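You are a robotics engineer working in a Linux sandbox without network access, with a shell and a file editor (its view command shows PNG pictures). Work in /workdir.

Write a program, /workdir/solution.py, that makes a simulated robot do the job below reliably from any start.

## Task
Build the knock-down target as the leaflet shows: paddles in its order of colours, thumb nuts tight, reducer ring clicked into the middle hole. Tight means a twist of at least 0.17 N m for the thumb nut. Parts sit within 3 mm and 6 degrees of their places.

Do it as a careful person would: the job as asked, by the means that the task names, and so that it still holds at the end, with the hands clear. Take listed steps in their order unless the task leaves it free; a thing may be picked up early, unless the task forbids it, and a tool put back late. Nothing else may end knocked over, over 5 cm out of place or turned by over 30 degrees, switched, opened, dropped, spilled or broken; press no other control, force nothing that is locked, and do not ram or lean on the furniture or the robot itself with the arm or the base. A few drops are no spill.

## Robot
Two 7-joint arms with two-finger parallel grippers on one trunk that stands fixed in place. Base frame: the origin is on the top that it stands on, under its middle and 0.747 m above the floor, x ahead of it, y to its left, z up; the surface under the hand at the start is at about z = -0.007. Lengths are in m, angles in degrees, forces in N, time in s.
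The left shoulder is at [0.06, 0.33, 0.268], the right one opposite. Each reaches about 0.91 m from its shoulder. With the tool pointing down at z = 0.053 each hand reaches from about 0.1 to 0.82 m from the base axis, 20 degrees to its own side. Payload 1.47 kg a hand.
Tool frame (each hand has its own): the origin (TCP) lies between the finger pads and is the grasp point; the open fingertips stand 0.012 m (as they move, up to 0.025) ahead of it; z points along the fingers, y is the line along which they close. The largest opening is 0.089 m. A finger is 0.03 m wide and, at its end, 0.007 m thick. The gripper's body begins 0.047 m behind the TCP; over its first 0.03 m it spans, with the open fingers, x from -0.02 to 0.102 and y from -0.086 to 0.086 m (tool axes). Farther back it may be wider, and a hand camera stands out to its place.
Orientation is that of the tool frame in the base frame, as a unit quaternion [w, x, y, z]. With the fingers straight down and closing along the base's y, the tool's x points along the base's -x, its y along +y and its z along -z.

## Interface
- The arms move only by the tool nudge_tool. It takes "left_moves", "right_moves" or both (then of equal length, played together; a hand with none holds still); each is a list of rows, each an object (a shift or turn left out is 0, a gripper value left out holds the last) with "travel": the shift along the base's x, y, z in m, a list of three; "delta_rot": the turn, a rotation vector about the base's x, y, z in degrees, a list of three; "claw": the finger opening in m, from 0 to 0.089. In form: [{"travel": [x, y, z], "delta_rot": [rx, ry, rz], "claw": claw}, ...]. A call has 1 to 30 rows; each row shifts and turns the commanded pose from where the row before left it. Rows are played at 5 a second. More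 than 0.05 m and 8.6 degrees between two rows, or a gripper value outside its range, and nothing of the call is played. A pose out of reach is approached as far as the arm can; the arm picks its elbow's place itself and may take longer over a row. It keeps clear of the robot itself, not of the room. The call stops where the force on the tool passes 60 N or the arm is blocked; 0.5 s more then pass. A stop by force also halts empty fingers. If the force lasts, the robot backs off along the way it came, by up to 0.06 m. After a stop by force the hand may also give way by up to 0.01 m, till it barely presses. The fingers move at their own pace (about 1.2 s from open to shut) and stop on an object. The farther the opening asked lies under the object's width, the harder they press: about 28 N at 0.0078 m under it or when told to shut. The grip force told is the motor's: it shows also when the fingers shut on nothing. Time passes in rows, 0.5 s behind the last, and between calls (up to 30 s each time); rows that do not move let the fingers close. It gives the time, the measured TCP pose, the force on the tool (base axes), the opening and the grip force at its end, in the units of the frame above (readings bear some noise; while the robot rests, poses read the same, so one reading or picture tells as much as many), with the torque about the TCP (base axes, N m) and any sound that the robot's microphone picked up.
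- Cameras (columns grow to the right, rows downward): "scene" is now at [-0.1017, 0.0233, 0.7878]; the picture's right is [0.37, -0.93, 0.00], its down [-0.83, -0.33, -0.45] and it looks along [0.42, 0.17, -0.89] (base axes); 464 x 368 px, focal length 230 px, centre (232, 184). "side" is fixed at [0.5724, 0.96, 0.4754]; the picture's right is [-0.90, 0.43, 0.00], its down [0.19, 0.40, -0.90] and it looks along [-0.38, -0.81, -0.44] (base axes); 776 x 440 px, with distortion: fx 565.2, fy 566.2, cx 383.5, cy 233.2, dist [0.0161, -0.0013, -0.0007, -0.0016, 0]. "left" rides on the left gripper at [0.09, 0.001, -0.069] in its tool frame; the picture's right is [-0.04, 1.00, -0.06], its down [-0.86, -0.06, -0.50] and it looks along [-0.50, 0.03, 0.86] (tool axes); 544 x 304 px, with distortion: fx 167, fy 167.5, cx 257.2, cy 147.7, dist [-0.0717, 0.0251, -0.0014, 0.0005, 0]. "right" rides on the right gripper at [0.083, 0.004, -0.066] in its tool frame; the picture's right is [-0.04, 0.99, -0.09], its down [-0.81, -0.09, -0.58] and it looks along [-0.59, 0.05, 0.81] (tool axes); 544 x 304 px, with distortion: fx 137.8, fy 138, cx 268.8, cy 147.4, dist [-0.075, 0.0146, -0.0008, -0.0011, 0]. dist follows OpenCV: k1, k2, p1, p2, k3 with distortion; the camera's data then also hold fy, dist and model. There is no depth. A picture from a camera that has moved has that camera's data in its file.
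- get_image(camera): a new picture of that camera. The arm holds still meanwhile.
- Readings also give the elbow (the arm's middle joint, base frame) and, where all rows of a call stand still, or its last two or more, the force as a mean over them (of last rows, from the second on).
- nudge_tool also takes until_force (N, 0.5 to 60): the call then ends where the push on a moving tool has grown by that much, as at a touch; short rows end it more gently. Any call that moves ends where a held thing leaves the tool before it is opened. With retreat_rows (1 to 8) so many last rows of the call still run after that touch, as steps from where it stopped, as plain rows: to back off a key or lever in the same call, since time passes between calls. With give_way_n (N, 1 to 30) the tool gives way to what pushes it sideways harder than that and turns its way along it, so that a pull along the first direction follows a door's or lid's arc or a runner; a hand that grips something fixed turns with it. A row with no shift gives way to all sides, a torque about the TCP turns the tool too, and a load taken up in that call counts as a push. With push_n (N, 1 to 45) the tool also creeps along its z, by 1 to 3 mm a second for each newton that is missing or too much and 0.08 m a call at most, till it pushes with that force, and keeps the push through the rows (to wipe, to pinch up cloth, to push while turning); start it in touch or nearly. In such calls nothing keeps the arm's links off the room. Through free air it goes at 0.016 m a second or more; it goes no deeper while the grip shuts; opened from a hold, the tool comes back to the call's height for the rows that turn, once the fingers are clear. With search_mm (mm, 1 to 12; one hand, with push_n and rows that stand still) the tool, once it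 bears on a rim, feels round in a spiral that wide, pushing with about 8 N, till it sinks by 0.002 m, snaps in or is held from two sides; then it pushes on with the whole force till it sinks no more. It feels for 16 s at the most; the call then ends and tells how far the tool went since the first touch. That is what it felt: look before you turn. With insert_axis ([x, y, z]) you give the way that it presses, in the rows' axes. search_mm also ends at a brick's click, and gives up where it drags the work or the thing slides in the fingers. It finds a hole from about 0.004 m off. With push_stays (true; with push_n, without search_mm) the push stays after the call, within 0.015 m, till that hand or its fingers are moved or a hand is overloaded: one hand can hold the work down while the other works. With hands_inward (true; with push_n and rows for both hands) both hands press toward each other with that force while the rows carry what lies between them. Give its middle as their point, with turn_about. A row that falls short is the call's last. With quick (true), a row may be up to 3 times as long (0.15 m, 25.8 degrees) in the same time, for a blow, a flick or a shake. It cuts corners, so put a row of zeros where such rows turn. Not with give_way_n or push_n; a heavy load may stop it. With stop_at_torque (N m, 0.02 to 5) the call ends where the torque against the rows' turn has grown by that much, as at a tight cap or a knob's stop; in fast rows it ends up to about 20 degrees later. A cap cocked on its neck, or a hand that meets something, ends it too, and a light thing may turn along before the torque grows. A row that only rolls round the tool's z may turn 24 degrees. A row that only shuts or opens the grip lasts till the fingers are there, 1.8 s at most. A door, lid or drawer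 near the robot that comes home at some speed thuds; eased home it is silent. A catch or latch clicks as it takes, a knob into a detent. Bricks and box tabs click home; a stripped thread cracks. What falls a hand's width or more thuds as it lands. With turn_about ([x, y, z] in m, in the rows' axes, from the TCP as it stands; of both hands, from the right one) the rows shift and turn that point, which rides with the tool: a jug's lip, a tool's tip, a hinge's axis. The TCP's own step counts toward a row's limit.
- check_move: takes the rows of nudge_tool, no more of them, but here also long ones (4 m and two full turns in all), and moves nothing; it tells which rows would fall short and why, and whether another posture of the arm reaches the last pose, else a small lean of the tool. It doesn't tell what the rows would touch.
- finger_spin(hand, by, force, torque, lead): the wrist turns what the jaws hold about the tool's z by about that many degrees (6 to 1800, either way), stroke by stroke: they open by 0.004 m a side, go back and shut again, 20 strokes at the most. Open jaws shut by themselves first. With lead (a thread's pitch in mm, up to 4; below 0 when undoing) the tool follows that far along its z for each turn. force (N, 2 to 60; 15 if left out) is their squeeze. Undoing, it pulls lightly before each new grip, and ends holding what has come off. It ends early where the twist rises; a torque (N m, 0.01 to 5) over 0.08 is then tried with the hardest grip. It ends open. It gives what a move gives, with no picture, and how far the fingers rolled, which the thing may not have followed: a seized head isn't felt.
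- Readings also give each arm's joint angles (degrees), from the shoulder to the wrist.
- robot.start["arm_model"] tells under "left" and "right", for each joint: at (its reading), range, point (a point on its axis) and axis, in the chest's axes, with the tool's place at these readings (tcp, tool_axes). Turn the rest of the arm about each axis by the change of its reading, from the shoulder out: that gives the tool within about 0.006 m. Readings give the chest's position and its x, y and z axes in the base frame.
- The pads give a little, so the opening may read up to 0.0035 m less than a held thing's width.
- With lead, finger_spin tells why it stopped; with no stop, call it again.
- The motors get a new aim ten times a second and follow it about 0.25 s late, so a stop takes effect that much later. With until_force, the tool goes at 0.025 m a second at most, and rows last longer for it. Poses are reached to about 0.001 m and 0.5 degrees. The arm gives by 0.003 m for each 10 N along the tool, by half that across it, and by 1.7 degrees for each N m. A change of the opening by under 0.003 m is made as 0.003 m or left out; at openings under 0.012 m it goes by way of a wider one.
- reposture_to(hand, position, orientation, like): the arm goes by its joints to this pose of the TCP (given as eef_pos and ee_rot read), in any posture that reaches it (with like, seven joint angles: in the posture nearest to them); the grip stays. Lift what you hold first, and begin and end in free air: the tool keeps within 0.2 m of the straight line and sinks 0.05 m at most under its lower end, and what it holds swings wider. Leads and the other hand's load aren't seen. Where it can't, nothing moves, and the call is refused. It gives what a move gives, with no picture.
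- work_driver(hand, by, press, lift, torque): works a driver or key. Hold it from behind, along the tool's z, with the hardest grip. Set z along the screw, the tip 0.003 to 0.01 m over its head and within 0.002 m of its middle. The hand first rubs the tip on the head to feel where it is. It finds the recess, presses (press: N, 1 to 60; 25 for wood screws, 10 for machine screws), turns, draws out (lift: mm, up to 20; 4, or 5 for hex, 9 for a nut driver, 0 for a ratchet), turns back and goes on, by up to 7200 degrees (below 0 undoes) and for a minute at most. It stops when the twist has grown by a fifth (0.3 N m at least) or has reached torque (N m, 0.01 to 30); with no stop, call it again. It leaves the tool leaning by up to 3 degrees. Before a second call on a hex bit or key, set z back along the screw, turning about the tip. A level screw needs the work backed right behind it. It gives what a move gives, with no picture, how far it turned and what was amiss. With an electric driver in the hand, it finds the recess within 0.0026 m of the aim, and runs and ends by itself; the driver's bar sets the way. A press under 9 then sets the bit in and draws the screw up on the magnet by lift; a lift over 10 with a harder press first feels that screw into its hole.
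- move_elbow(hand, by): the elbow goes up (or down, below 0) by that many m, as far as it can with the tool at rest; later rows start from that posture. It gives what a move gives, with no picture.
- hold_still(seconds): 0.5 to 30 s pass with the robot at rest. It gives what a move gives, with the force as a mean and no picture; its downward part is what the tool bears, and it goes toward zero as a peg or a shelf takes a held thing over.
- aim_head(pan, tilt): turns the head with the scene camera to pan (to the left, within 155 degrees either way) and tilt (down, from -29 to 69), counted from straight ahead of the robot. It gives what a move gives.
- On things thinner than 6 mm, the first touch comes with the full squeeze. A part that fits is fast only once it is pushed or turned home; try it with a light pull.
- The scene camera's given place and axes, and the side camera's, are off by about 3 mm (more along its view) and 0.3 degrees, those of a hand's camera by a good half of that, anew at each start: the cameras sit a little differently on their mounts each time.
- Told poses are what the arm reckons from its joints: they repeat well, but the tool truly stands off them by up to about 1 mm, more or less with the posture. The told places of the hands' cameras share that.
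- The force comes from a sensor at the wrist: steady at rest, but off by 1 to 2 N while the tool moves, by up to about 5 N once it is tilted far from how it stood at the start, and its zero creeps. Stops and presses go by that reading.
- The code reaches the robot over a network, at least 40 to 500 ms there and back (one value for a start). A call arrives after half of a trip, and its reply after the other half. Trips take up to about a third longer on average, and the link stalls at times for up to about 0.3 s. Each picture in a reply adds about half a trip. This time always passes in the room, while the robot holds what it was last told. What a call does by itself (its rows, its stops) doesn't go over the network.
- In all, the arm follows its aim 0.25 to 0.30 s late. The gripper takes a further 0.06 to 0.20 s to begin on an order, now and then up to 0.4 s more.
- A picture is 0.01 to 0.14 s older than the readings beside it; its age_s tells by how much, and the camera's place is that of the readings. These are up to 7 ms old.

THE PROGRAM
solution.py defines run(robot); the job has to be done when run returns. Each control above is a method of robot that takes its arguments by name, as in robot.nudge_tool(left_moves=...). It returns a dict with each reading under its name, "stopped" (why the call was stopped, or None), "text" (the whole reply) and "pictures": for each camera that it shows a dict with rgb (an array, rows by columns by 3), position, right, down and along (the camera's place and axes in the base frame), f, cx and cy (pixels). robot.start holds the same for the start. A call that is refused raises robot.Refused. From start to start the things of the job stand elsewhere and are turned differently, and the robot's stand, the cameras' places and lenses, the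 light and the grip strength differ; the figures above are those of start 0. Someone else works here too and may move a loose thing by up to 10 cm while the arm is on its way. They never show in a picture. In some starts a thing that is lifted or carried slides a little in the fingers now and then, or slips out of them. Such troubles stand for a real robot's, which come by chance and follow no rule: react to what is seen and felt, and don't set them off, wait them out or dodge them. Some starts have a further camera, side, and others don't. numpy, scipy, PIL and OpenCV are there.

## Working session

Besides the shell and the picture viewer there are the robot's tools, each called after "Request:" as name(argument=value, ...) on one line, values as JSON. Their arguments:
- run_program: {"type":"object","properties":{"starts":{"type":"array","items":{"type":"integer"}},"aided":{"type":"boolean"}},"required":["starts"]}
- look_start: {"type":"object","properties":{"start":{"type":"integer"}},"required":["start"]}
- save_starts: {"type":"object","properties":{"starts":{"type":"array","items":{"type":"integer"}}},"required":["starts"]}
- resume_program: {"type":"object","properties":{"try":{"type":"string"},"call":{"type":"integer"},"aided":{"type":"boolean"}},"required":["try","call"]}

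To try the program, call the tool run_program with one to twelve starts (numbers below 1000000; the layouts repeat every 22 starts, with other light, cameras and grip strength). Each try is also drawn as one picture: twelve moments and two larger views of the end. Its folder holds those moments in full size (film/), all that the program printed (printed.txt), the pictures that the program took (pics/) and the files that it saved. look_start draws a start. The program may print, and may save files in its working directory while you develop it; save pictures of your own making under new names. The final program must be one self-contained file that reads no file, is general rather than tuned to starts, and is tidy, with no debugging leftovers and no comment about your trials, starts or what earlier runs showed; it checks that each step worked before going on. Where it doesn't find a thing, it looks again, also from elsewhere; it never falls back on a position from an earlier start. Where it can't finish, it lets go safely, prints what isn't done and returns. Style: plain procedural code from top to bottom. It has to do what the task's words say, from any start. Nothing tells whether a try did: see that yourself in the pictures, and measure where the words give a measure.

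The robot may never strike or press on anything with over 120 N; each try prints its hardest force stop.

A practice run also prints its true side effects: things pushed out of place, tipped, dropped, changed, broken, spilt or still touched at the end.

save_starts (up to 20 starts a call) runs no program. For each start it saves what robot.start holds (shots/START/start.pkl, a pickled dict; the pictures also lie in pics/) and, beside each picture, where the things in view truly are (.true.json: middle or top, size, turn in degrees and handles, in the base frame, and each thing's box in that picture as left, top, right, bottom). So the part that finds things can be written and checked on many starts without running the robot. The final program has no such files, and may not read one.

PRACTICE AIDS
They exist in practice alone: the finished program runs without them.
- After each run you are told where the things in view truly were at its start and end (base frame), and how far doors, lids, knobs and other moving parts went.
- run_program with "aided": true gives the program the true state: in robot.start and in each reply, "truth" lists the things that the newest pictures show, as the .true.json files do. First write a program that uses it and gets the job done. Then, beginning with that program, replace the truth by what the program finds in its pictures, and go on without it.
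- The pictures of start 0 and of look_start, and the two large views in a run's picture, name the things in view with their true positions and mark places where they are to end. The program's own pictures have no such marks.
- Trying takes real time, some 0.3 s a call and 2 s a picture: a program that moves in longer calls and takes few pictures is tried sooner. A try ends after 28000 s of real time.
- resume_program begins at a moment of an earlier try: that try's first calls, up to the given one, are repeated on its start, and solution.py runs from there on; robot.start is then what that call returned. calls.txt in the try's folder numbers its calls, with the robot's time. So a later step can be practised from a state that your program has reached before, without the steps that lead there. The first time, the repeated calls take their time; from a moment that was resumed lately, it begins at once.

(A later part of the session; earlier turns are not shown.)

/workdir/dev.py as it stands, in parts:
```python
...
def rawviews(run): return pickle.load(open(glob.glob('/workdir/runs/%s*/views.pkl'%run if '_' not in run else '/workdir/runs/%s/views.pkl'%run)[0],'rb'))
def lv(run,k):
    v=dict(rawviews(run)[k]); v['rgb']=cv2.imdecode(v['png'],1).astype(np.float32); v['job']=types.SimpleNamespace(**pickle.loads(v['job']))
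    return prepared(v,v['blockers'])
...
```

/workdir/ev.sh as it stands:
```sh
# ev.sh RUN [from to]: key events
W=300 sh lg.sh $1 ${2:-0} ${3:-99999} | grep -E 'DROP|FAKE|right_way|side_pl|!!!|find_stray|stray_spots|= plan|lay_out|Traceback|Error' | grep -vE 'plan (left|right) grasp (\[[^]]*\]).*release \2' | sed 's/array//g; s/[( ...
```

Request:
run_program(starts=[1,4,9,13,16,20], aided=true)

```text
start 1: the program ran to its end; ended at 2861 s after 1758 calls; force stops 0; side effects: tg buffer was dropped, not set down; picture: runs/028_start1/film.png
truly, at the start (base frame, m): target back middle [0.297, 0.209, 0.025], turned -87.0 degrees; buffer strip middle [0.476, 0.213, 0.001], turned -91.0 degrees; yellow paddle middle [0.135, 0.045, 0.0], turned -75.0 degrees; orange paddle middle [0.261, -0.042, 0.0], turned 80.0 degrees; red paddle middle [0.273, -0.111, 0.0], turned -69.0 degrees; orange paddle middle [0.368, 0.016, 0.0], turned 95.0 degrees; yellow paddle middle [0.383, -0.072, 0.0], turned -96.0 degrees; keeper bar middle [0.487, -0.039, 0.0], turned -81.0 degrees; spacer middle [0.183, 0.266, 0.013], turned -142.0 degrees; spacer middle [0.199, 0.169, 0.013], turned 179.0 degrees; spacer middle [0.135, 0.191, 0.013], turned 158.0 degrees; spacer middle [0.225, 0.034, 0.013], turned 178.0 degrees; face plate middle [0.27, 0.428, 0.006], turned -2.0 degrees; thumb nut middle [0.432, 0.295, 0.003], turned 174.0 degrees; thumb nut middle [0.409, 0.227, 0.003], turned -174.0 degrees; thumb nut middle [0.41, 0.136, 0.003], turned -160.0 degrees
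truly, at the end (base frame, m): target back middle [0.297, 0.209, 0.025], turned -87.0 degrees; buffer strip middle [0.385, 0.212, 0.003], turned -90.0 degrees; yellow paddle middle [0.135, 0.045, 0.0], turned -75.0 degrees; orange paddle middle [0.261, -0.042, 0.0], turned 80.0 degrees; red paddle middle [0.273, -0.111, 0.0], turned -69.0 degrees; orange paddle middle [0.368, 0.016, 0.0], turned 95.0 degrees; yellow paddle middle [0.383, -0.072, 0.0], turned -96.0 degrees; keeper bar middle [0.487, -0.039, 0.0], turned -81.0 degrees; spacer middle [0.183, 0.266, 0.013], turned -142.0 degrees; spacer middle [0.199, 0.169, 0.013], turned 179.0 degrees; spacer middle [0.135, 0.191, 0.013], turned 158.0 degrees; spacer middle [0.225, 0.034, 0.013], turned 178.0 degrees; face plate middle [0.27, 0.428, 0.006], turned -2.0 degrees; thumb nut middle [0.432, 0.295, 0.003], turned 174.0 degrees; thumb nut middle [0.411, 0.227, 0.003], turned -174.0 degrees; thumb nut middle [0.41, 0.137, 0.003], turned -159.0 degrees
Trying again: the strip slipped out of the fingers.
Trying again: no hand can take the strip as it lies.
Trying again: no hand can take the strip as it lies.
Trying again: no hand can take the strip as it lies.
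Trying again: no hand can take the strip as it lies.
Trying again: no hand can take the strip as it lies.
Trying again: no hand can take the strip as it lies.
Trying again: no hand can take the strip as it lies.
Trying again: no hand can take the strip as it lies.
Giving up: no hand can take the strip as it lies. Not done: strip, paddle, paddle, paddle, paddle, paddle, bar, spacer, spacer, spacer, spacer, plate, nut, nut, nut, nut, ring.
/workdir/runs/028_start1 {'strip': 0.7, 'paddle': 0.8, 'bar': 1} calls 1758 clock 2860.6 real 2416 cpu 836

start 4: the program ran to its end; ended at 997 s after 624 calls; force stops 0; side effects: none; picture: runs/028_start4/film.png
truly, at the start (base frame, m): target back middle [0.359, 0.157, 0.026], turned -93.0 degrees; buffer strip middle [0.511, 0.156, 0.004], turned -98.0 degrees; yellow paddle middle [0.183, -0.144, 0.003], turned 73.0 degrees; orange paddle middle [0.357, -0.119, 0.003], turned -99.0 degrees; red paddle middle [0.235, -0.081, 0.003], turned 71.0 degrees; orange paddle middle [0.175, -0.012, 0.003], turned -112.0 degrees; yellow paddle middle [0.409, -0.036, 0.003], turned -109.0 degrees; keeper bar middle [0.504, -0.098, 0.003], turned -92.0 degrees; spacer middle [0.208, 0.214, 0.015], turned 153.0 degrees; spacer middle [0.213, 0.088, 0.015], turned 161.0 degrees; spacer middle [0.244, 0.215, 0.015], turned 166.0 degrees; spacer middle [0.236, 0.038, 0.015], turned -145.0 degrees; face plate middle [0.312, 0.39, 0.009], turned -10.0 degrees; thumb nut middle [0.409, -0.162, 0.006], turned 173.0 degrees; thumb nut middle [0.469, 0.192, 0.006], turned -175.0 degrees; thumb nut middle [0.456, 0.111, 0.006], turned 175.0 degrees
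truly, at the end (base frame, m): target back middle [0.359, 0.156, 0.026], turned -93.0 degrees; buffer strip middle [0.386, 0.155, 0.012], turned -93.0 degrees; yellow paddle middle [0.355, 0.078, 0.022], turned -93.0 degrees; orange paddle middle [0.357, 0.117, 0.022], turned -93.0 degrees; red paddle middle [0.358, 0.157, 0.022], turned -93.0 degrees; orange paddle middle [0.361, 0.195, 0.022], turned 87.0 degrees; yellow paddle middle [0.363, 0.235, 0.022], turned -93.0 degrees; keeper bar middle [0.32, 0.159, 0.033], turned -93.0 degrees; spacer middle [0.208, 0.214, 0.015], turned 153.0 degrees; spacer middle [0.237, 0.088, 0.005], turned 92.0 degrees; spacer middle [0.244, 0.215, 0.015], turned 166.0 degrees; spacer middle [0.236, 0.038, 0.015], turned -145.0 degrees; face plate middle [0.312, 0.39, 0.009], turned -10.0 degrees; thumb nut middle [0.409, -0.162, 0.006], turned 173.0 degrees; thumb nut middle [0.469, 0.192, 0.006], turned -175.0 degrees; thumb nut middle [0.456, 0.111, 0.006], turned 175.0 degrees
Trying again: the paddle slipped out of the fingers.
Trying again: the paddle slipped out of the fingers.
Trying again: the paddle slipped out of the fingers.
Trying again: the bar slipped out of the fingers.
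The target is built.
/workdir/runs/028_start4 {'strip': 0.7, 'paddle': 0.8, 'bar': 1} calls 624 clock 997.0 real 747 cpu 115

start 9: the program ran to its end; ended at 2392 s after 1311 calls; force stops 0; side effects: tg paddle0 was dropped, not set down; picture: runs/028_start9/film.png
truly, at the start (base frame, m): target back middle [0.298, 0.17, 0.026], turned -96.0 degrees; buffer strip middle [0.464, 0.166, 0.003], turned -96.0 degrees; yellow paddle middle [0.354, -0.028, 0.002], turned -91.0 degrees; orange paddle middle [0.167, -0.14, 0.002], turned -79.0 degrees; red paddle middle [0.203, -0.071, 0.002], turned -108.0 degrees; orange paddle middle [0.342, -0.08, 0.002], turned -95.0 degrees; yellow paddle middle [0.225, 0.017, 0.002], turned -91.0 degrees; keeper bar middle [0.429, -0.108, 0.002], turned -94.0 degrees; spacer middle [0.138, 0.237, 0.015], turned -172.0 degrees; spacer middle [0.142, 0.174, 0.015], turned -167.0 degrees; spacer middle [0.194, 0.105, 0.015], turned -169.0 degrees; spacer middle [0.158, 0.128, 0.015], turned 155.0 degrees; face plate middle [0.309, 0.431, 0.008], turned -7.0 degrees; thumb nut middle [0.339, -0.127, 0.005], turned 163.0 degrees; thumb nut middle [0.427, 0.194, 0.005], turned 160.0 degrees; thumb nut middle [0.406, 0.119, 0.005], turned -177.0 degrees
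truly, at the end (base frame, m): target back middle [0.298, 0.17, 0.026], turned -96.0 degrees; buffer strip middle [0.325, 0.167, 0.011], turned -96.0 degrees; yellow paddle middle [0.443, 0.167, 0.012], turned -165.0 degrees; orange paddle middle [0.167, -0.14, 0.002], turned -79.0 degrees; red paddle middle [0.203, -0.071, 0.002], turned -108.0 degrees; orange paddle middle [0.342, -0.08, 0.002], turned -95.0 degrees; yellow paddle middle [0.225, 0.017, 0.002], turned -91.0 degrees; keeper bar middle [0.429, -0.108, 0.002], turned -94.0 degrees; spacer middle [0.138, 0.237, 0.015], turned -172.0 degrees; spacer middle [0.142, 0.174, 0.015], turned -167.0 degrees; spacer middle [0.194, 0.105, 0.015], turned -169.0 degrees; spacer middle [0.158, 0.128, 0.015], turned 155.0 degrees; face plate middle [0.309, 0.431, 0.008], turned -7.0 degrees; thumb nut middle [0.339, -0.127, 0.005], turned 163.0 degrees; thumb nut middle [0.427, 0.195, 0.005], turned 162.0 degrees; thumb nut middle [0.404, 0.119, 0.005], turned 177.0 degrees
Trying again: the strip slipped out of the fingers.
Trying again: the paddle slipped out of the fingers.
Trying again: no hand can take the paddle as it lies.
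Trying again: no hand can take the paddle as it lies.
Trying again: no hand can take the paddle as it lies.
Trying again: no hand can take the paddle as it lies.
Trying again: no hand can take the paddle as it lies.
Trying again: no hand can take the paddle as it lies.
Trying again: no hand can take the paddle as it lies.
Trying again: no hand can take the paddle as it lies.
Giving up: no hand can take the paddle as it lies. Not done: paddle, paddle, paddle, paddle, paddle, bar, spacer, spacer, spacer, spacer, plate, nut, nut, nut, nut, ring.
/workdir/runs/028_start9 {'strip': 0.7, 'paddle': 0.8, 'bar': 1} calls 1311 clock 2391.9 real 1696 cpu 410

start 13: the program ran to its end; ended at 1445 s after 871 calls; force stops 0; side effects: none; picture: runs/028_start13/film.png
truly, at the start (base frame, m): target back middle [0.3, 0.165, 0.029], turned -87.0 degrees; buffer strip middle [0.466, 0.205, 0.006], turned -89.0 degrees; yellow paddle middle [0.367, -0.01, 0.005], turned 93.0 degrees; orange paddle middle [0.229, -0.071, 0.005], turned 98.0 degrees; red paddle middle [0.354, -0.071, 0.005], turned -112.0 degrees; orange paddle middle [0.214, -0.008, 0.005], turned -114.0 degrees; yellow paddle middle [0.209, -0.155, 0.005], turned -101.0 degrees; keeper bar middle [0.472, -0.05, 0.005], turned -84.0 degrees; spacer middle [0.18, 0.302, 0.018], turned 180.0 degrees; spacer middle [0.188, 0.208, 0.018], turned 138.0 degrees; spacer middle [0.203, 0.127, 0.018], turned 175.0 degrees; spacer middle [0.157, 0.07, 0.018], turned -174.0 degrees; face plate middle [0.328, 0.406, 0.011], turned -5.0 degrees; thumb nut middle [0.391, 0.262, 0.008], turned -155.0 degrees; thumb nut middle [0.337, -0.155, 0.008], turned -163.0 degrees; thumb nut middle [0.408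, 0.153, 0.008], turned 173.0 degrees
truly, at the end (base frame, m): target back middle [0.3, 0.165, 0.029], turned -87.0 degrees; buffer strip middle [0.378, 0.185, 0.012], turned -84.0 degrees; yellow paddle middle [0.367, -0.01, 0.005], turned 93.0 degrees; orange paddle middle [0.229, -0.071, 0.005], turned 98.0 degrees; red paddle middle [0.354, -0.071, 0.005], turned -112.0 degrees; orange paddle middle [0.214, -0.008, 0.005], turned -114.0 degrees; yellow paddle middle [0.209, -0.155, 0.005], turned -101.0 degrees; keeper bar middle [0.472, -0.05, 0.005], turned -84.0 degrees; spacer middle [0.18, 0.302, 0.018], turned 180.0 degrees; spacer middle [0.188, 0.208, 0.018], turned 138.0 degrees; spacer middle [0.203, 0.127, 0.018], turned 175.0 degrees; spacer middle [0.157, 0.07, 0.018], turned -174.0 degrees; face plate middle [0.328, 0.406, 0.011], turned -5.0 degrees; thumb nut middle [0.39, 0.262, 0.008], turned -155.0 degrees; thumb nut middle [0.337, -0.155, 0.008], turned -163.0 degrees; thumb nut middle [0.408, 0.154, 0.008], turned 172.0 degrees
Trying again: the fingers did not get hold of the strip.
Trying again: the strip slipped out of the fingers.
Trying again: no hand can take the strip as it lies.
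Trying again: no hand can take the strip as it lies.
Trying again: no hand can take the strip as it lies.
Trying again: no hand can take the strip as it lies.
Trying again: no hand can take the strip as it lies.
Trying again: no hand can take the strip as it lies.
Trying again: no hand can take the strip as it lies.
Giving up: no hand can take the strip as it lies. Not done: strip, paddle, paddle, paddle, paddle, paddle, bar, spacer, spacer, spacer, spacer, plate, nut, nut, nut, nut, ring.
/workdir/runs/028_start13 {'strip': 0.7, 'paddle': 0.8, 'bar': 1} calls 871 clock 1444.6 real 1143 cpu 312

start 16: the program ran to its end; ended at 1388 s after 725 calls; force stops 0; side effects: none; picture: runs/028_start16/film.png
truly, at the start (base frame, m): target back middle [0.358, 0.169, 0.025], turned -88.0 degrees; buffer strip middle [0.505, 0.128, 0.003], turned -92.0 degrees; yellow paddle middle [0.255, -0.095, 0.002], turned -55.0 degrees; orange paddle middle [0.394, -0.037, 0.002], turned -101.0 degrees; red paddle middle [0.278, 0.002, 0.002], turned -100.0 degrees; orange paddle middle [0.204, -0.191, 0.002], turned -77.0 degrees; yellow paddle middle [0.401, -0.087, 0.002], turned -93.0 degrees; keeper bar middle [0.487, -0.091, 0.002], turned -97.0 degrees; spacer middle [0.266, 0.226, 0.014], turned -157.0 degrees; spacer middle [0.199, 0.208, 0.014], turned -149.0 degrees; spacer middle [0.19, 0.143, 0.014], turned 167.0 degrees; spacer middle [0.227, 0.111, 0.014], turned 156.0 degrees; face plate middle [0.365, 0.371, 0.008], turned 6.0 degrees; thumb nut middle [0.447, 0.204, 0.005], turned 176.0 degrees; thumb nut middle [0.449, 0.15, 0.005], turned -179.0 degrees; thumb nut middle [0.445, -0.217, 0.005], turned 143.0 degrees
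truly, at the end (base frame, m): target back middle [0.358, 0.169, 0.025], turned -88.0 degrees; buffer strip middle [0.385, 0.17, 0.01], turned -89.0 degrees; yellow paddle middle [0.359, 0.092, 0.021], turned -89.0 degrees; orange paddle middle [0.359, 0.131, 0.021], turned -88.0 degrees; red paddle middle [0.358, 0.169, 0.021], turned -88.0 degrees; orange paddle middle [0.357, 0.208, 0.021], turned -88.0 degrees; yellow paddle middle [0.356, 0.245, 0.021], turned -88.0 degrees; keeper bar middle [0.32, 0.168, 0.032], turned -88.0 degrees; spacer middle [0.266, 0.226, 0.014], turned -157.0 degrees; spacer middle [0.199, 0.208, 0.014], turned -149.0 degrees; spacer middle [0.19, 0.143, 0.014], turned 167.0 degrees; spacer middle [0.227, 0.111, 0.014], turned 156.0 degrees; face plate middle [0.365, 0.371, 0.008], turned 6.0 degrees; thumb nut middle [0.447, 0.204, 0.005], turned 176.0 degrees; thumb nut middle [0.449, 0.15, 0.005], turned -179.0 degrees; thumb nut middle [0.445, -0.217, 0.005], turned 143.0 degrees
Trying again: the strip slipped out of the fingers.
Trying again: no hand can take the strip as it lies.
Trying again: the paddle slipped out of the fingers.
Trying again: the paddle slipped out of the fingers.
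Trying again: the paddle slipped out of the fingers.
Trying again: the bar slipped out of the fingers.
The target is built.
/workdir/runs/028_start16 {'strip': 0.7, 'paddle': 0.8, 'bar': 1} calls 725 clock 1387.3 real 931 cpu 152

start 20: the program ran to its end; ended at 2680 s after 1615 calls; force stops 0; side effects: none; picture: runs/028_start20/film.png
truly, at the start (base frame, m): target back middle [0.309, 0.192, 0.024], turned -93.0 degrees; buffer strip middle [0.465, 0.173, 0.0], turned -90.0 degrees; yellow paddle middle [0.339, -0.104, -0.001], turned -109.0 degrees; orange paddle middle [0.181, -0.009, -0.001], turned 81.0 degrees; red paddle middle [0.232, -0.078, -0.001], turned 67.0 degrees; orange paddle middle [0.121, -0.119, -0.001], turned 61.0 degrees; yellow paddle middle [0.375, 0.007, -0.001], turned 98.0 degrees; keeper bar middle [0.462, -0.096, 0.0], turned -96.0 degrees; spacer middle [0.118, 0.191, 0.013], turned -158.0 degrees; spacer middle [0.145, 0.235, 0.013], turned 170.0 degrees; spacer middle [0.205, 0.212, 0.013], turned 163.0 degrees; spacer middle [0.188, 0.142, 0.013], turned 171.0 degrees; face plate middle [0.292, 0.45, 0.006], turned 0.0 degrees; thumb nut middle [0.422, 0.324, 0.002], turned 169.0 degrees; thumb nut middle [0.415, 0.222, 0.002], turned 174.0 degrees; thumb nut middle [0.42, 0.151, 0.002], turned -173.0 degrees
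truly, at the end (base frame, m): target back middle [0.309, 0.192, 0.024], turned -93.0 degrees; buffer strip middle [0.39, 0.184, 0.006], turned -93.0 degrees; yellow paddle middle [0.339, -0.104, -0.001], turned -109.0 degrees; orange paddle middle [0.181, -0.009, -0.001], turned 81.0 degrees; red paddle middle [0.232, -0.078, -0.001], turned 67.0 degrees; orange paddle middle [0.121, -0.119, -0.001], turned 61.0 degrees; yellow paddle middle [0.375, 0.007, -0.001], turned 98.0 degrees; keeper bar middle [0.462, -0.096, 0.0], turned -96.0 degrees; spacer middle [0.118, 0.191, 0.013], turned -158.0 degrees; spacer middle [0.145, 0.235, 0.013], turned 170.0 degrees; spacer middle [0.205, 0.212, 0.013], turned 163.0 degrees; spacer middle [0.188, 0.142, 0.013], turned 171.0 degrees; face plate middle [0.292, 0.45, 0.006], turned 0.0 degrees; thumb nut middle [0.422, 0.324, 0.002], turned 169.0 degrees; thumb nut middle [0.415, 0.221, 0.003], turned 174.0 degrees; thumb nut middle [0.42, 0.151, 0.002], turned -173.0 degrees
Trying again: the strip slipped out of the fingers.
Trying again: no hand can take the strip as it lies.
Trying again: no hand can take the strip as it lies.
Trying again: no hand can take the strip as it lies.
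Trying again: no hand can take the strip as it lies.
Trying again: no hand can take the strip as it lies.
Trying again: no hand can take the strip as it lies.
Trying again: no hand can take the strip as it lies.
Trying again: no hand can take the strip as it lies.
Giving up: no hand can take the strip as it lies. Not done: strip, paddle, paddle, paddle, paddle, paddle, bar, spacer, spacer, spacer, spacer, plate, nut, nut, nut, nut, ring.
/workdir/runs/028_start20 {'strip': 0.7, 'paddle': 0.8, 'bar': 1} calls 1615 clock 2679.5 real 2016 cpu 573
```

```bash
cd /workdir && for s in 1 13 20 9; do echo == $s; W=150 sh ev.sh 028_start$s | head -14; done; cat lg.sh; cat dev.py | head -60
```

```text
== 1
115 = plan left grasp [475.5 213.2 29.6] y-91.2 release [327. 210.9 38.] y-87.4 t0.0 w25 checks 3
127 DROP strip 0.6868130448348543
128 !!! carry the strip slipped out of the fingers
(1 x plan None) 177 > lay_out strip 
(1 x plan None) 186 !!! lay_out no hand can take the strip as it lies
(1 x plan None) 234 > lay_out strip 
(1 x plan None) 243 !!! lay_out no hand can take the strip as it lies
272 = stray_spots [[390 300.], [388 146.]]
301 = find_strays [[385.5 212.4 7.7] y0.0 t16.3 merit 0.63 True TRUE [385. 212.] y-90.0 t16 z[-0.006, 0.013]]
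331 = find_strays [[385.5 212.1 8.] y179.8 t18.1 merit 0.69 True TRUE [385. 212.] y-90.0 t16 z[-0.006, 0.013]]
361 = find_strays [[385.4 212.3 7.8] y179.9 t12.8 merit 0.58 True TRUE [385. 212.] y-90.0 t16 z[-0.006, 0.013]]
391 = find_strays [[385.6 211.9 8.5] y-0.2 t19.8 merit 0.65 True TRUE [385. 212.] y-90.0 t16 z[-0.006, 0.013]]
421 = find_strays [[385.4 211.7 7.4] y179.7 t14.1 merit 0.65 True TRUE [385. 212.] y-90.0 t16 z[-0.006, 0.013]]
451 = find_strays [[385.5 212.5 9.6] y-179.9 t27.6 merit 0.61 True TRUE [385. 212.] y-90.0 t16 z[-0.006, 0.013]]
== 13
111 = plan right grasp [466.7 204.4 29.5] y90.9 release [329.6 166.5 37.6] y92.7 t0.0 w24 checks 3
120 !!! pick the fingers did not get hold of the strip
151 = plan right grasp [466.7 204.5 29.5] y91.0 release [329.6 166.5 37.6] y92.8 t0.0 w24 checks 3
162 DROP strip 0.5085081025218653
163 !!! carry the strip slipped out of the fingers
189 = stray_spots [[388 102.], [370 270.]]
218 = find_strays [[378.6 184.6 12.7] y-84.7 t90.0 merit 0.82 True TRUE [378. 185.] y-84.0 t90 z[0.0, 0.024]]
218 > lay_out strip 
(1 x plan None) 230 !!! lay_out no hand can take the strip as it lies
259 = stray_spots [[390 102.], [374 268.]]
288 = find_strays [[378.6 184.9 11.1] y95.3 t90.0 merit 0.84 True TRUE [378. 185.] y-84.0 t90 z[0.0, 0.024]]
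288 > lay_out strip 
(1 x plan None) 299 !!! lay_out no hand can take the strip as it lies
328 = stray_spots [[388 104.], [372 268.]]
== 20
113 = plan right grasp [464.7 172.1 29.6] y89.8 release [338.5 190.2 38.] y87.2 t0.0 w25 checks 3
124 DROP strip 0.5330209313027238
125 !!! carry the strip slipped out of the fingers
(1 x plan None) 169 > lay_out strip 
(1 x plan None) 178 !!! lay_out no hand can take the strip as it lies
(1 x plan None) 226 > lay_out strip 
(1 x plan None) 235 !!! lay_out no hand can take the strip as it lies
264 = stray_spots [[400 268.], [390 118.]]
293 = find_strays [[390.4 183. 12.4] y-2.5 t54.7 merit 0.71 True TRUE [390. 184.] y-93.0 t53 z[-0.008, 0.02]]
323 = find_strays [[390.4 183. 11.6] y-2.5 t55.0 merit 0.73 True TRUE [390. 184.] y-93.0 t53 z[-0.008, 0.02]]
353 = find_strays [[389.6 183.2 12.6] y177.3 merit 0.54 True TRUE [390. 184.] y-93.0 t53 z[-0.008, 0.02]]
383 = find_strays [[389.8 182.9 12.3] y177.2 t49.6 merit 0.73 True TRUE [390. 184.] y-93.0 t53 z[-0.008, 0.02]]
383 > lay_out strip 
(1 x plan None) 394 !!! lay_out no hand can take the strip as it lies
== 9
114 = plan right grasp [464.7 166.2 29.5] y84.0 release [326.8 167.3 37.6] y83.9 t0.0 w24 checks 3
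125 DROP strip 0.3929187977998823
126 !!! carry the strip slipped out of the fingers
157 = plan right grasp [426. 164.7 29.5] y83.9 release [326.6 167.6 37.6] y84.1 t0.0 w24 checks 3
186 = plan right grasp [346.8 -27.5 27.5] y-0.8 release [298.9 252.1 47.7] y-6.1 t0.0 w12 checks 3
200 DROP paddle 0.6242916024329201
201 !!! carry the paddle slipped out of the fingers
228 = stray_spots [[472 174.]]
257 = find_strays [[443.9 167.6 15.] y15.0 t89.1 merit 0.70 True TRUE [443. 167.] y-165.0 t90 z[-0.005, 0.03]]
257 > lay_out paddle 
(1 x plan None) 268 !!! lay_out no hand can take the paddle as it lies
297 = stray_spots [[472 174.]]
326 = find_strays [[443.8 167.3 15.3] y14.7 t89.5 merit 0.73 True TRUE [443. 167.] y-165.0 t90 z[-0.005, 0.03]]
356 = find_strays [[441.8 166.7 16.4] y-163.2 t90.0 merit 0.38 True TRUE [443. 167.] y-165.0 t90 z[-0.005, 0.03]]
# lg.sh RUNDIR from to [all]: log lines by call number
f=$(ls -d runs/$1*|head -1)/log.txt
awk -v a=$2 -v b=$3 '$1>=a && $1<=b' $f | if [ "$4" ]; then cat; else grep -v '^ *[0-9]* *[0-9.]* *\. '; fi | sed -E 's/ +/ /g; s/\[ /[/g; s/ \]/]/g; s/^ //; s/^([0-9]+) [0-9.]+/\1/; s/ t0\.0//; s/until_force/uf/; s/nudge //; s/[{}'"'"']//g' | sed -E 's/ ?stops so far.*//; s/stop_at_torque: /ST/; s/stopped in row /@/; s/\((left|right) hand\): //' | cut -c1-${W:-200}
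import glob,pickle,time
from tools import save,grid as mosaic,truth
exec(compile(''.join(open(f).read() for f in sorted(glob.glob('/workdir/src/*.py'))),'all.py','exec'))
open('/workdir/all.py','w').write(''.join(open(f).read() for f in sorted(glob.glob('/workdir/src/*.py'))))
np.set_printoptions(suppress=True,precision=2,linewidth=170)
import m1
RUNS=m1.RUNS; tb=m1.tb
CAL=pickle.load(open('/workdir/cal.pkl','rb'))
def views(r,tags=None):
    return [prepared(corrected(v,CAL[r,v['cam']][:6]) if v['cam']!='scene' else v,v['blockers']) for v in m1.loadv(r) if tags is None or v['tag'] in tags]
def overlay(v,things,scale,k=3):
    im=cv2.resize((255*(v['rgb']/255)**0.75).astype(np.uint8),None,fx=k,fy=k,interpolation=cv2.INTER_CUBIC)
    for t in things:
        for p in project(v,edge_rows(t['kind'],t['pose'],scale,v)[:,0]): cv2.circle(im,tuple(np.round((p+.5)*k-.5).astype(int).tolist()),1,(255,0,255),-1)
    return im
import functools as _ft
@_ft.lru_cache(4)
def rawviews(run): return pickle.load(open(glob.glob('/workdir/runs/%s*/views.pkl'%run if '_' not in run else '/workdir/runs/%s/views.pkl'%run)[0],'rb'))
def lv(run,k):
    v=dict(rawviews(run)[k]); v['rgb']=cv2.imdecode(v['png'],1).astype(np.float32); v['job']=types.SimpleNamespace(**pickle.loads(v['job']))
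    return prepared(v,v['blockers'])
def edgeplot(v,things,scale,k=2):
    im=cv2.resize((255*(v['rgb']/255)**0.8).astype(np.uint8),None,fx=k,fy=k,interpolation=cv2.INTER_CUBIC)
    for t in things:
        rows=edge_rows(t['kind'],t['pose'],scale,v)
        if len(rows)<2: continue
        f,a,d=nearest_edges(v,rows,2); p=project(v,rows[:,0])
        al=max(.8,.0008*v['lens'][0,0]/np.linalg.norm(t['pose'][:3,3]-v['eye']))
        for q,m,dd in zip(p,np.linalg.norm(p-f,axis=1),d): cv2.circle(im,tuple(np.round((q+.5)*k-.5).astype(int).tolist()),1,(255,0,0) if dd<=.15 else (255,0,255) if m>al else (0,255,0),-1)
    return im
```

```bash
cd /workdir && cat t9.py | head -40; ls runs/028_start1 runs/028_start1/film; cat > t30.py <<'E'
from dev import *
ims=[]
for r,p in (('028_start1',(.385,.212,.005)),('028_start13',(.378,.185,.01)),('028_start20',(.39,.184,.01)),('028_start9',(.443,.167,.012))):
    V=rawviews(r)
    ks=[k for k,v in enumerate(V) if abs(v['tool'][2,3]-.15)<.01 and v['n']>150][:5]
    for k in (ks[1],ks[3]):
        v=lv(r,k); ims.append(cv2.resize((255*(v['rgb']/255)**.8).astype(np.uint8),None,fx=1.4,fy=1.4,interpolation=cv2.INTER_CUBIC))
im=np.concatenate([np.concatenate(ims[i:i+2],1) for i in range(0,8,2)],0)
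cv2.imwrite('v/b28.png',im[...,::-1])
E
python3 t30.py
```

```text
from bench import *
def cropedge(v,thing,scale,p,half=.035,size=240):
    im,M=crop(v,p,half,size); rows=edge_rows(thing['kind'],thing['pose'],scale,v)
    if len(rows)>1:
        f,a,d=nearest_edges(v,rows,2); q=project(v,rows[:,0]); al=max(.8,.0008*v['lens'][0,0]/np.linalg.norm(np.array(p)-v['eye']))
        for x,y,m,dd in zip(q,f,np.linalg.norm(q-f,axis=1),d):
            P=lambda z:tuple(np.round(M@[*z,1]).astype(int).tolist()); c=(255,0,0) if dd<=.15 else (255,0,255) if m>al else (0,255,0)
            cv2.circle(im,P(x),2,c,-1); cv2.line(im,P(x),P(y),c,1)
    return im
if __name__=='__main__':
    rows=[]
    for run,k,p,yaw,tilt in [('021_start8',72,(.2272,.0685,.008),61,90),('021_start10',63,(.302,.0605,.012),15,73),('021_start2',68,(.2085,.1645,.0085),78,90)]:
        V=[lv(run,i) for i in range(k,k+5)]; s=V[0]['job'].scale
        pose=flat(*p,yaw if tilt==90 else -23)@frame(rotation=turn((0,tilt,0)))@frame((0,0,-.018*s))
        r=fit(V,'spacer',pose,s,(.004,.004,.004,0,0,6)); print(r['support'],(r['pose']-pose)[:3,3]*1e3)
        rows.append(np.hstack([cropedge(v,dict(kind='spacer',pose=pose),s,p) for v in V]))
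    ims=[]
    for run in ['021_start1','021_start10','021_start8']:
        R=rawviews(run); k=next(i for i in range(len(R)) if pickle.loads(R[i]['job'])['loose']); SV,J0=stockviews(run,k)
        cl=clutter_distances(SV,assembly(J0)+J0.loose,J0.scale)
        ims.append(cv2.resize(np.repeat(np.where(cl<0,0,np.clip(100+cl*2000,0,255))[::-1,::-1,None],3,-1).astype(np.uint8),(400,275)))
    save('a',np.vstack(rows+[np.hstack(ims)]))
runs/028_start1:
calls.txt
film
film.png
log.txt
pics
printed.txt
solution.py
views.pkl

runs/028_start1/film:
00_0s.png
01_71s.png
02_114s.png
03_243s.png
04_383s.png
05_747s.png
06_922s.png
07_1284s.png
08_1587s.png
09_2180s.png
10_2552s.png
11_2861s.png
```

View /workdir/v/b28.png

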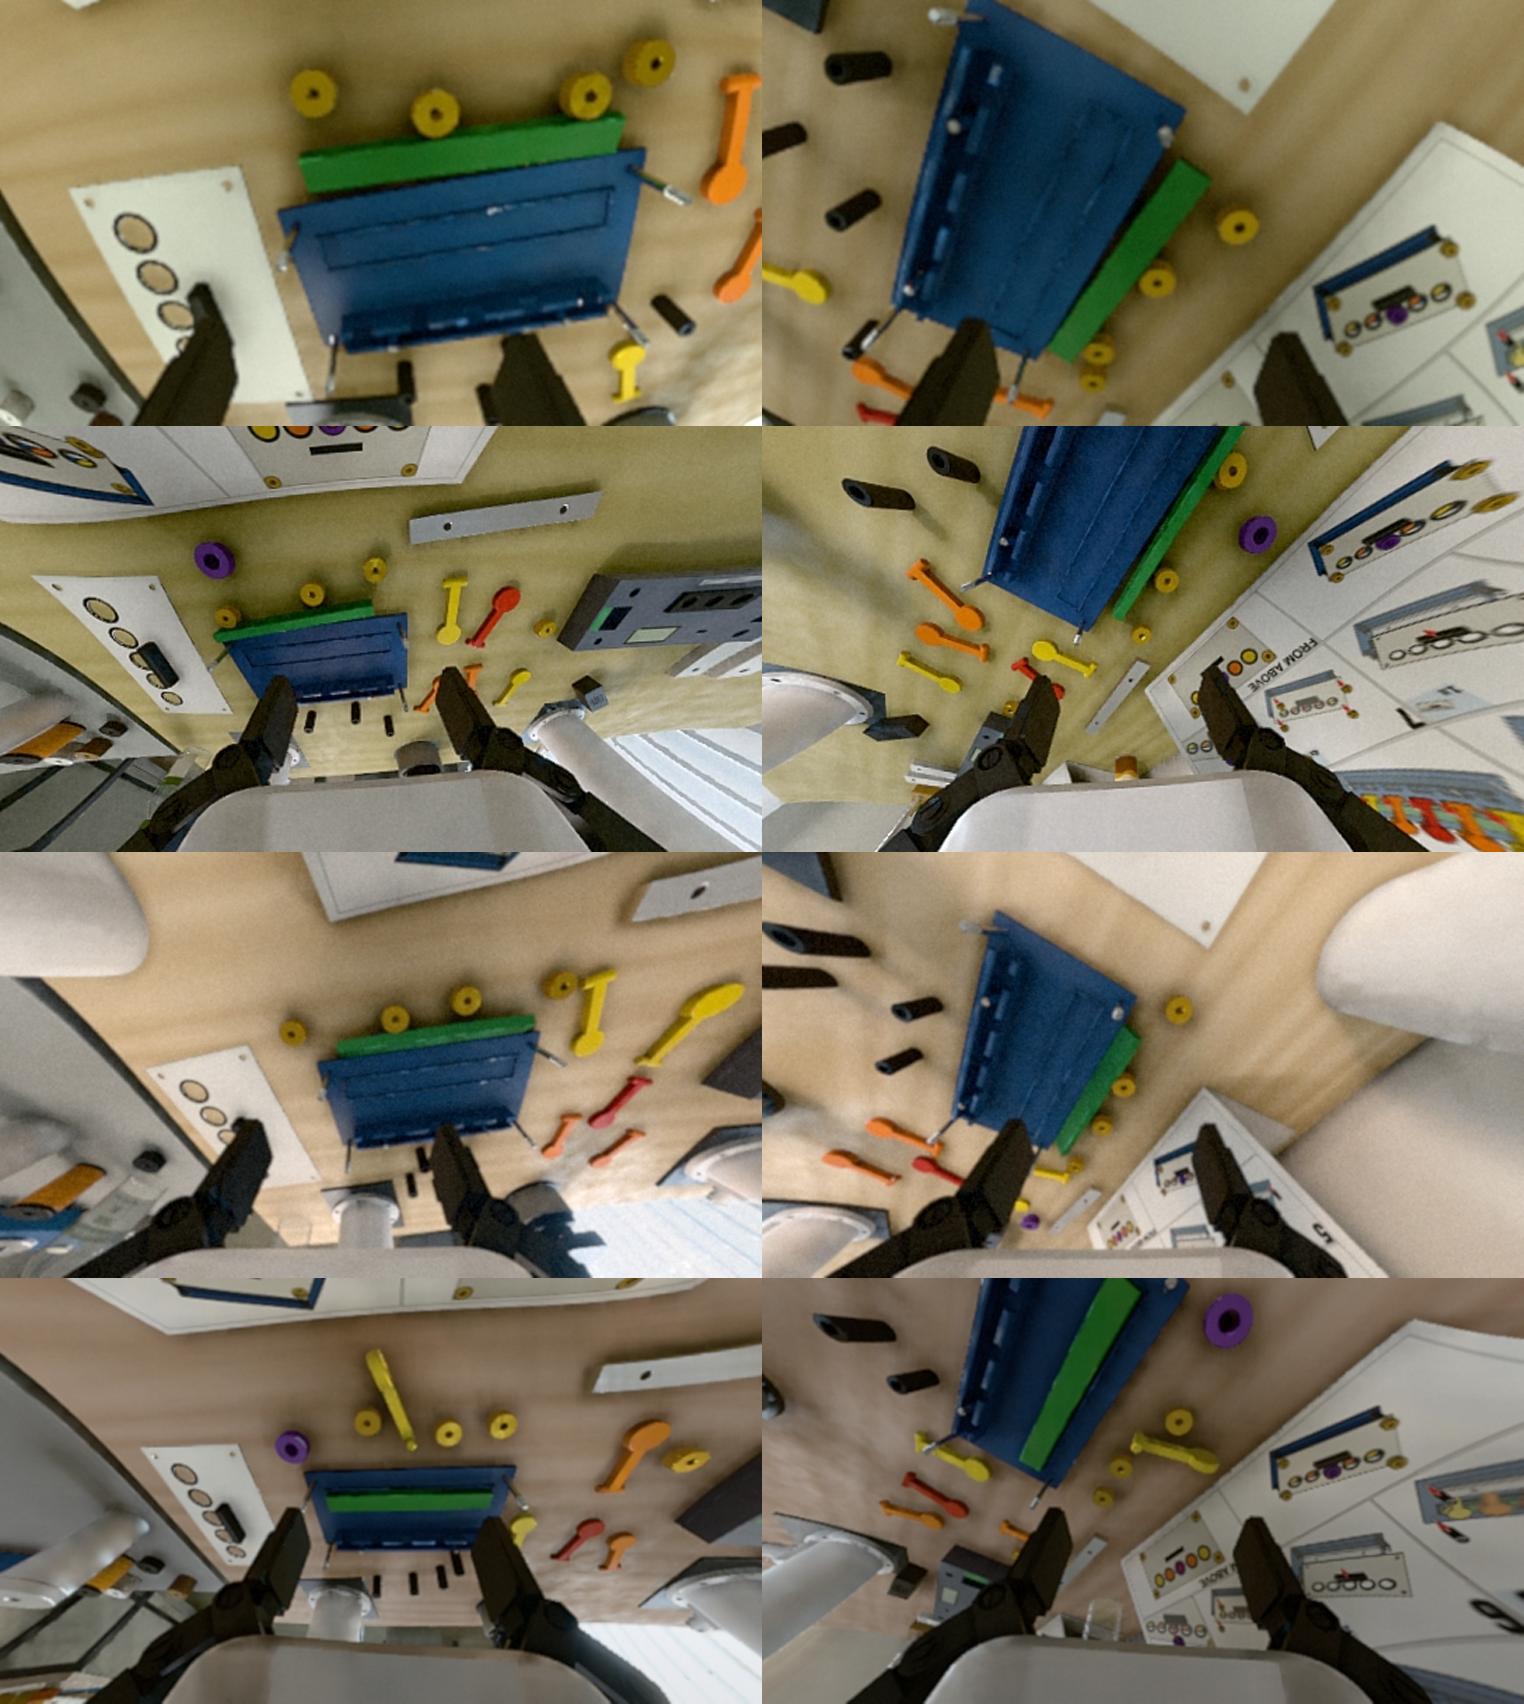

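```bash
cd /workdir && W=220 sh lg.sh 028_start13 111 121 all; W=150 sh ev.sh 028_start16 | head -40; W=150 sh ev.sh 028_start4 | head -40
```

```text
111 = plan right grasp [466.7 204.4 29.5] y90.9 release [329.6 166.5 37.6] y92.7 t0.0 w24 checks 3
113 = look #18
113 = fit back sup 0.97 d [0.1 0.3 0.] r[0. 0. 0.1] at [301.3 165.5 0.] y2.8 TRUE [300. 165.] y-87.0 t0 z[0.0, 0.059]
113 > pick right strip 
114 . r 1 [301.6 164.9 189.7] y64.0 t0.1 F [0.0, -0.1, 0.2] M [0.0, -0.01, 0.0] g 0.0699 0.1 E-0/53 
115 . r 6 [465.9 205.6 115.4] y91.1 t0.1 F [-0.9, 0.5, 0.8] M [-0.05, -0.1, 0.01] g 0.0699 0.0 E-0/43 
117 = look #19
117 = fit strip sup 0.96 d [0.1 0.8 0.] r[0. 0. 0.9] at [466.8 205.2 0.] y0.9 TRUE [466. 205.] y-89.0 t0 z[0.0, 0.012]
117 = find_parts strip [0.92 ]
118 . r 1 [466.2 204.7 114.4] y90.9 F [-0.3, 0.0, 0.1] M [-0.01, -0.06, 0.0] g 0.0348 0.1 E-0/43 
119 . r 14 uf: 6 [467. 204.6 48.8] y90.9 F [0.0, -0.2, -0.1] M [0.01, -0.01, -0.01] g 0.0348 0.1 E-0/41 
120 . r 7 uf: 6 [467.8 205.9 34.9] y90.9 t0.2 F [0.0, 0.0, 1.5] M [0.01, 0.0, 0.0] g 0.0348 0.1 E-0/40 @7 TOUCH
120 !!! pick the fingers did not get hold of the strip
120 > back_off
121 . r 1 [466.5 205.6 34.6] y90.9 t0.2 F [0.2, -0.4, 1.7] M [0.02, 0.02, 0.0] g 0.0409 0.0 E-0/40 
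110 = plan right grasp [504.5 128. 29.3] y87.6 release [384.9 169.8 36.9] y91.6 t0.0 w23 checks 3
121 DROP strip 0.7431222098362739
122 !!! carry the strip slipped out of the fingers
148 = stray_spots [[424 242.], [410 88.]]
177 = find_strays [[412.9 161.5 16.1] y175.9 t37.4 merit 0.61 True TRUE [414. 162.] y-95.0 t10 z[0.002, 0.021]]
177 > lay_out strip 
(1 x plan None) 189 !!! lay_out no hand can take the strip as it lies
218 = stray_spots [[422 240.], [408 94.]]
246 = find_strays [[413.7 161.9 13.6] y-5.3 t6.8 merit 0.73 True TRUE [414. 162.] y-95.0 t10 z[0.002, 0.021]]
246 > lay_out strip 
254 = plan right grasp [418.2 170.3 37.] y84.8 t9.4 release [160. -20. 29.3] y84.8 w23 checks 8
275 = plan right grasp [160. -20. 29.3] y84.8 release [385. 170.1 36.9] y91.6 t0.0 w23 checks 3
306 = plan right grasp [392.6 -86.9 27.4] y-3.5 release [348.4 245.5 46.6] y1.5 t0.0 w12 checks 3
337 = plan right grasp [386. -35.6 27.4] y-10.7 release [348.9 207.2 46.6] y1.5 t0.0 w12 checks 4
350 DROP paddle 0.3751949788688035
351 !!! carry the paddle slipped out of the fingers
385 = plan right grasp [195.6 -191.5 27.4] y-166.6 release [349.3 207.4 46.6] y-178.4 t0.0 w12 checks 5
419 = plan right grasp [270.2 3.9 27.4] y-10.6 release [350.3 169. 46.6] y1.5 t0.0 w12 checks 4
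432 DROP paddle 0.07395033808519591
433 !!! carry the paddle slipped out of the fingers
465 = plan right grasp [261.8 -2. 27.4] y-2.5 release [350.4 169.2 46.6] y1.6 t0.0 w12 checks 4
494 = plan right grasp [283.3 -34.3 27.4] y0.0 release [351.1 130.5 46.6] y1.6 t0.0 w12 checks 4
506 DROP paddle 0.7170030051046085
507 !!! carry the paddle slipped out of the fingers
532 = stray_spots [[358 68.], [612 20.]]
561 = find_strays [[335.1 67.3 40.1] y1.5 t46.8 merit 0.73 True TRUE [335. 67.] y-77.0 t45 z[0.001, 0.072]]
561 > lay_out paddle 
568 = plan right grasp [342.2 76.2 66.7] y7.2 t33.0 release [187.5 -3.4 30.6] y15.3 t15.0 w12 checks 9
591 = plan right grasp [192.6 -2. 27.4] y15.3 release [351.2 130.7 46.6] y1.6 t0.0 w12 checks 4
622 = plan right grasp [248.5 -101.5 27.4] y32.7 release [352.2 92.2 46.6] y1.6 t0.0 w12 checks 4
654 = plan right grasp [486.8 -91.3 27.5] y82.4 release [320. 167.8 56.7] y91.6 t0.0 w21 checks 4
666 DROP bar 0.5643945964135657
667 !!! carry the bar slipped out of the fingers
699 = plan right grasp [447.5 -11.6 27.5] y71.9 release [320.2 168.2 56.7] y91.6 t0.0 w21 checks 3
110 = plan right grasp [509.6 154.4 29.4] y81.7 release [386. 154.8 37.3] y86.9 t0.0 w24 checks 3
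137 = plan right grasp [400.1 -34.2 27.4] y-19.0 release [354.5 235.7 47.1] y-3.1 t0.0 w12 checks 3
152 DROP paddle 0.5915098168051637
153 !!! carry the paddle slipped out of the fingers
179 = stray_spots [[438 228.]]
208 = find_strays [[408.5 229.6 22.3] y-4.1 t25.9 merit 0.64 True TRUE [409. 230.] y-94.0 t23 z[-0.003, 0.04]]
208 > lay_out paddle 
215 = plan right grasp [404.2 223.8 51.8] y171.4 t12.7 release [365.3 -37.6 31.3] y170.7 t20.0 w12 checks 9
243 = plan right grasp [372.2 -38.7 27.4] y-9.3 release [354.4 235.5 47.1] y-3.1 t0.0 w12 checks 7
277 = plan right grasp [166.3 -9.3 27.4] y-22.3 release [352.3 196. 47.1] y-3.0 t0.0 w12 checks 4
290 DROP paddle 0.5037376620807039
291 !!! carry the paddle slipped out of the fingers
323 = plan right grasp [170.3 54.2 27.4] y-24.4 release [352.4 195.9 47.1] y-3.1 t0.0 w12 checks 4
353 = plan right grasp [241.6 -84.1 27.4] y161.2 release [349.9 156.5 47.1] y-3.1 t0.0 w12 checks 4
384 = plan right grasp [348.1 -117.7 27.4] y-9.0 release [348.1 117.2 47.1] y-3.1 t0.0 w12 checks 4
418 = plan left grasp [189.7 -146.8 27.4] y163.0 release [345.9 77.6 47.1] y-3.0 t0.0 w12 checks 4
432 DROP paddle 0.6779308273930952
433 !!! carry the paddle slipped out of the fingers
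469 = plan right grasp [246.7 -111.3 27.4] y40.5 release [345.9 78. 47.1] y176.9 t0.0 w12 checks 4
501 = plan right grasp [503.5 -98.8 27.5] y87.6 release [319.6 158.3 57.5] y87.0 t0.0 w22 checks 4
514 DROP bar 0.9203323943270413
515 !!! carry the bar slipped out of the fingers
541 = stray_spots [[322 240.], [234 86.], [48 2.], [326 102.], [438 508.], [550 240.]]
569 = find_strays [[319.2 158.8 36.] y-3.0 merit 0.85 True TRUE [320. 159.] y-93.0 t0 z[0.028, 0.039]]
569 > lay_out bar 
577 = plan right grasp [319.2 158.8 58.1] y87.0 release [360. -40. 27.5] y-3.0 t0.0 w22 checks 8
598 = plan right grasp [360. -40. 27.5] y-3.0 release [319. 158.2 57.5] y86.9 t0.0 w22 checks 3
```

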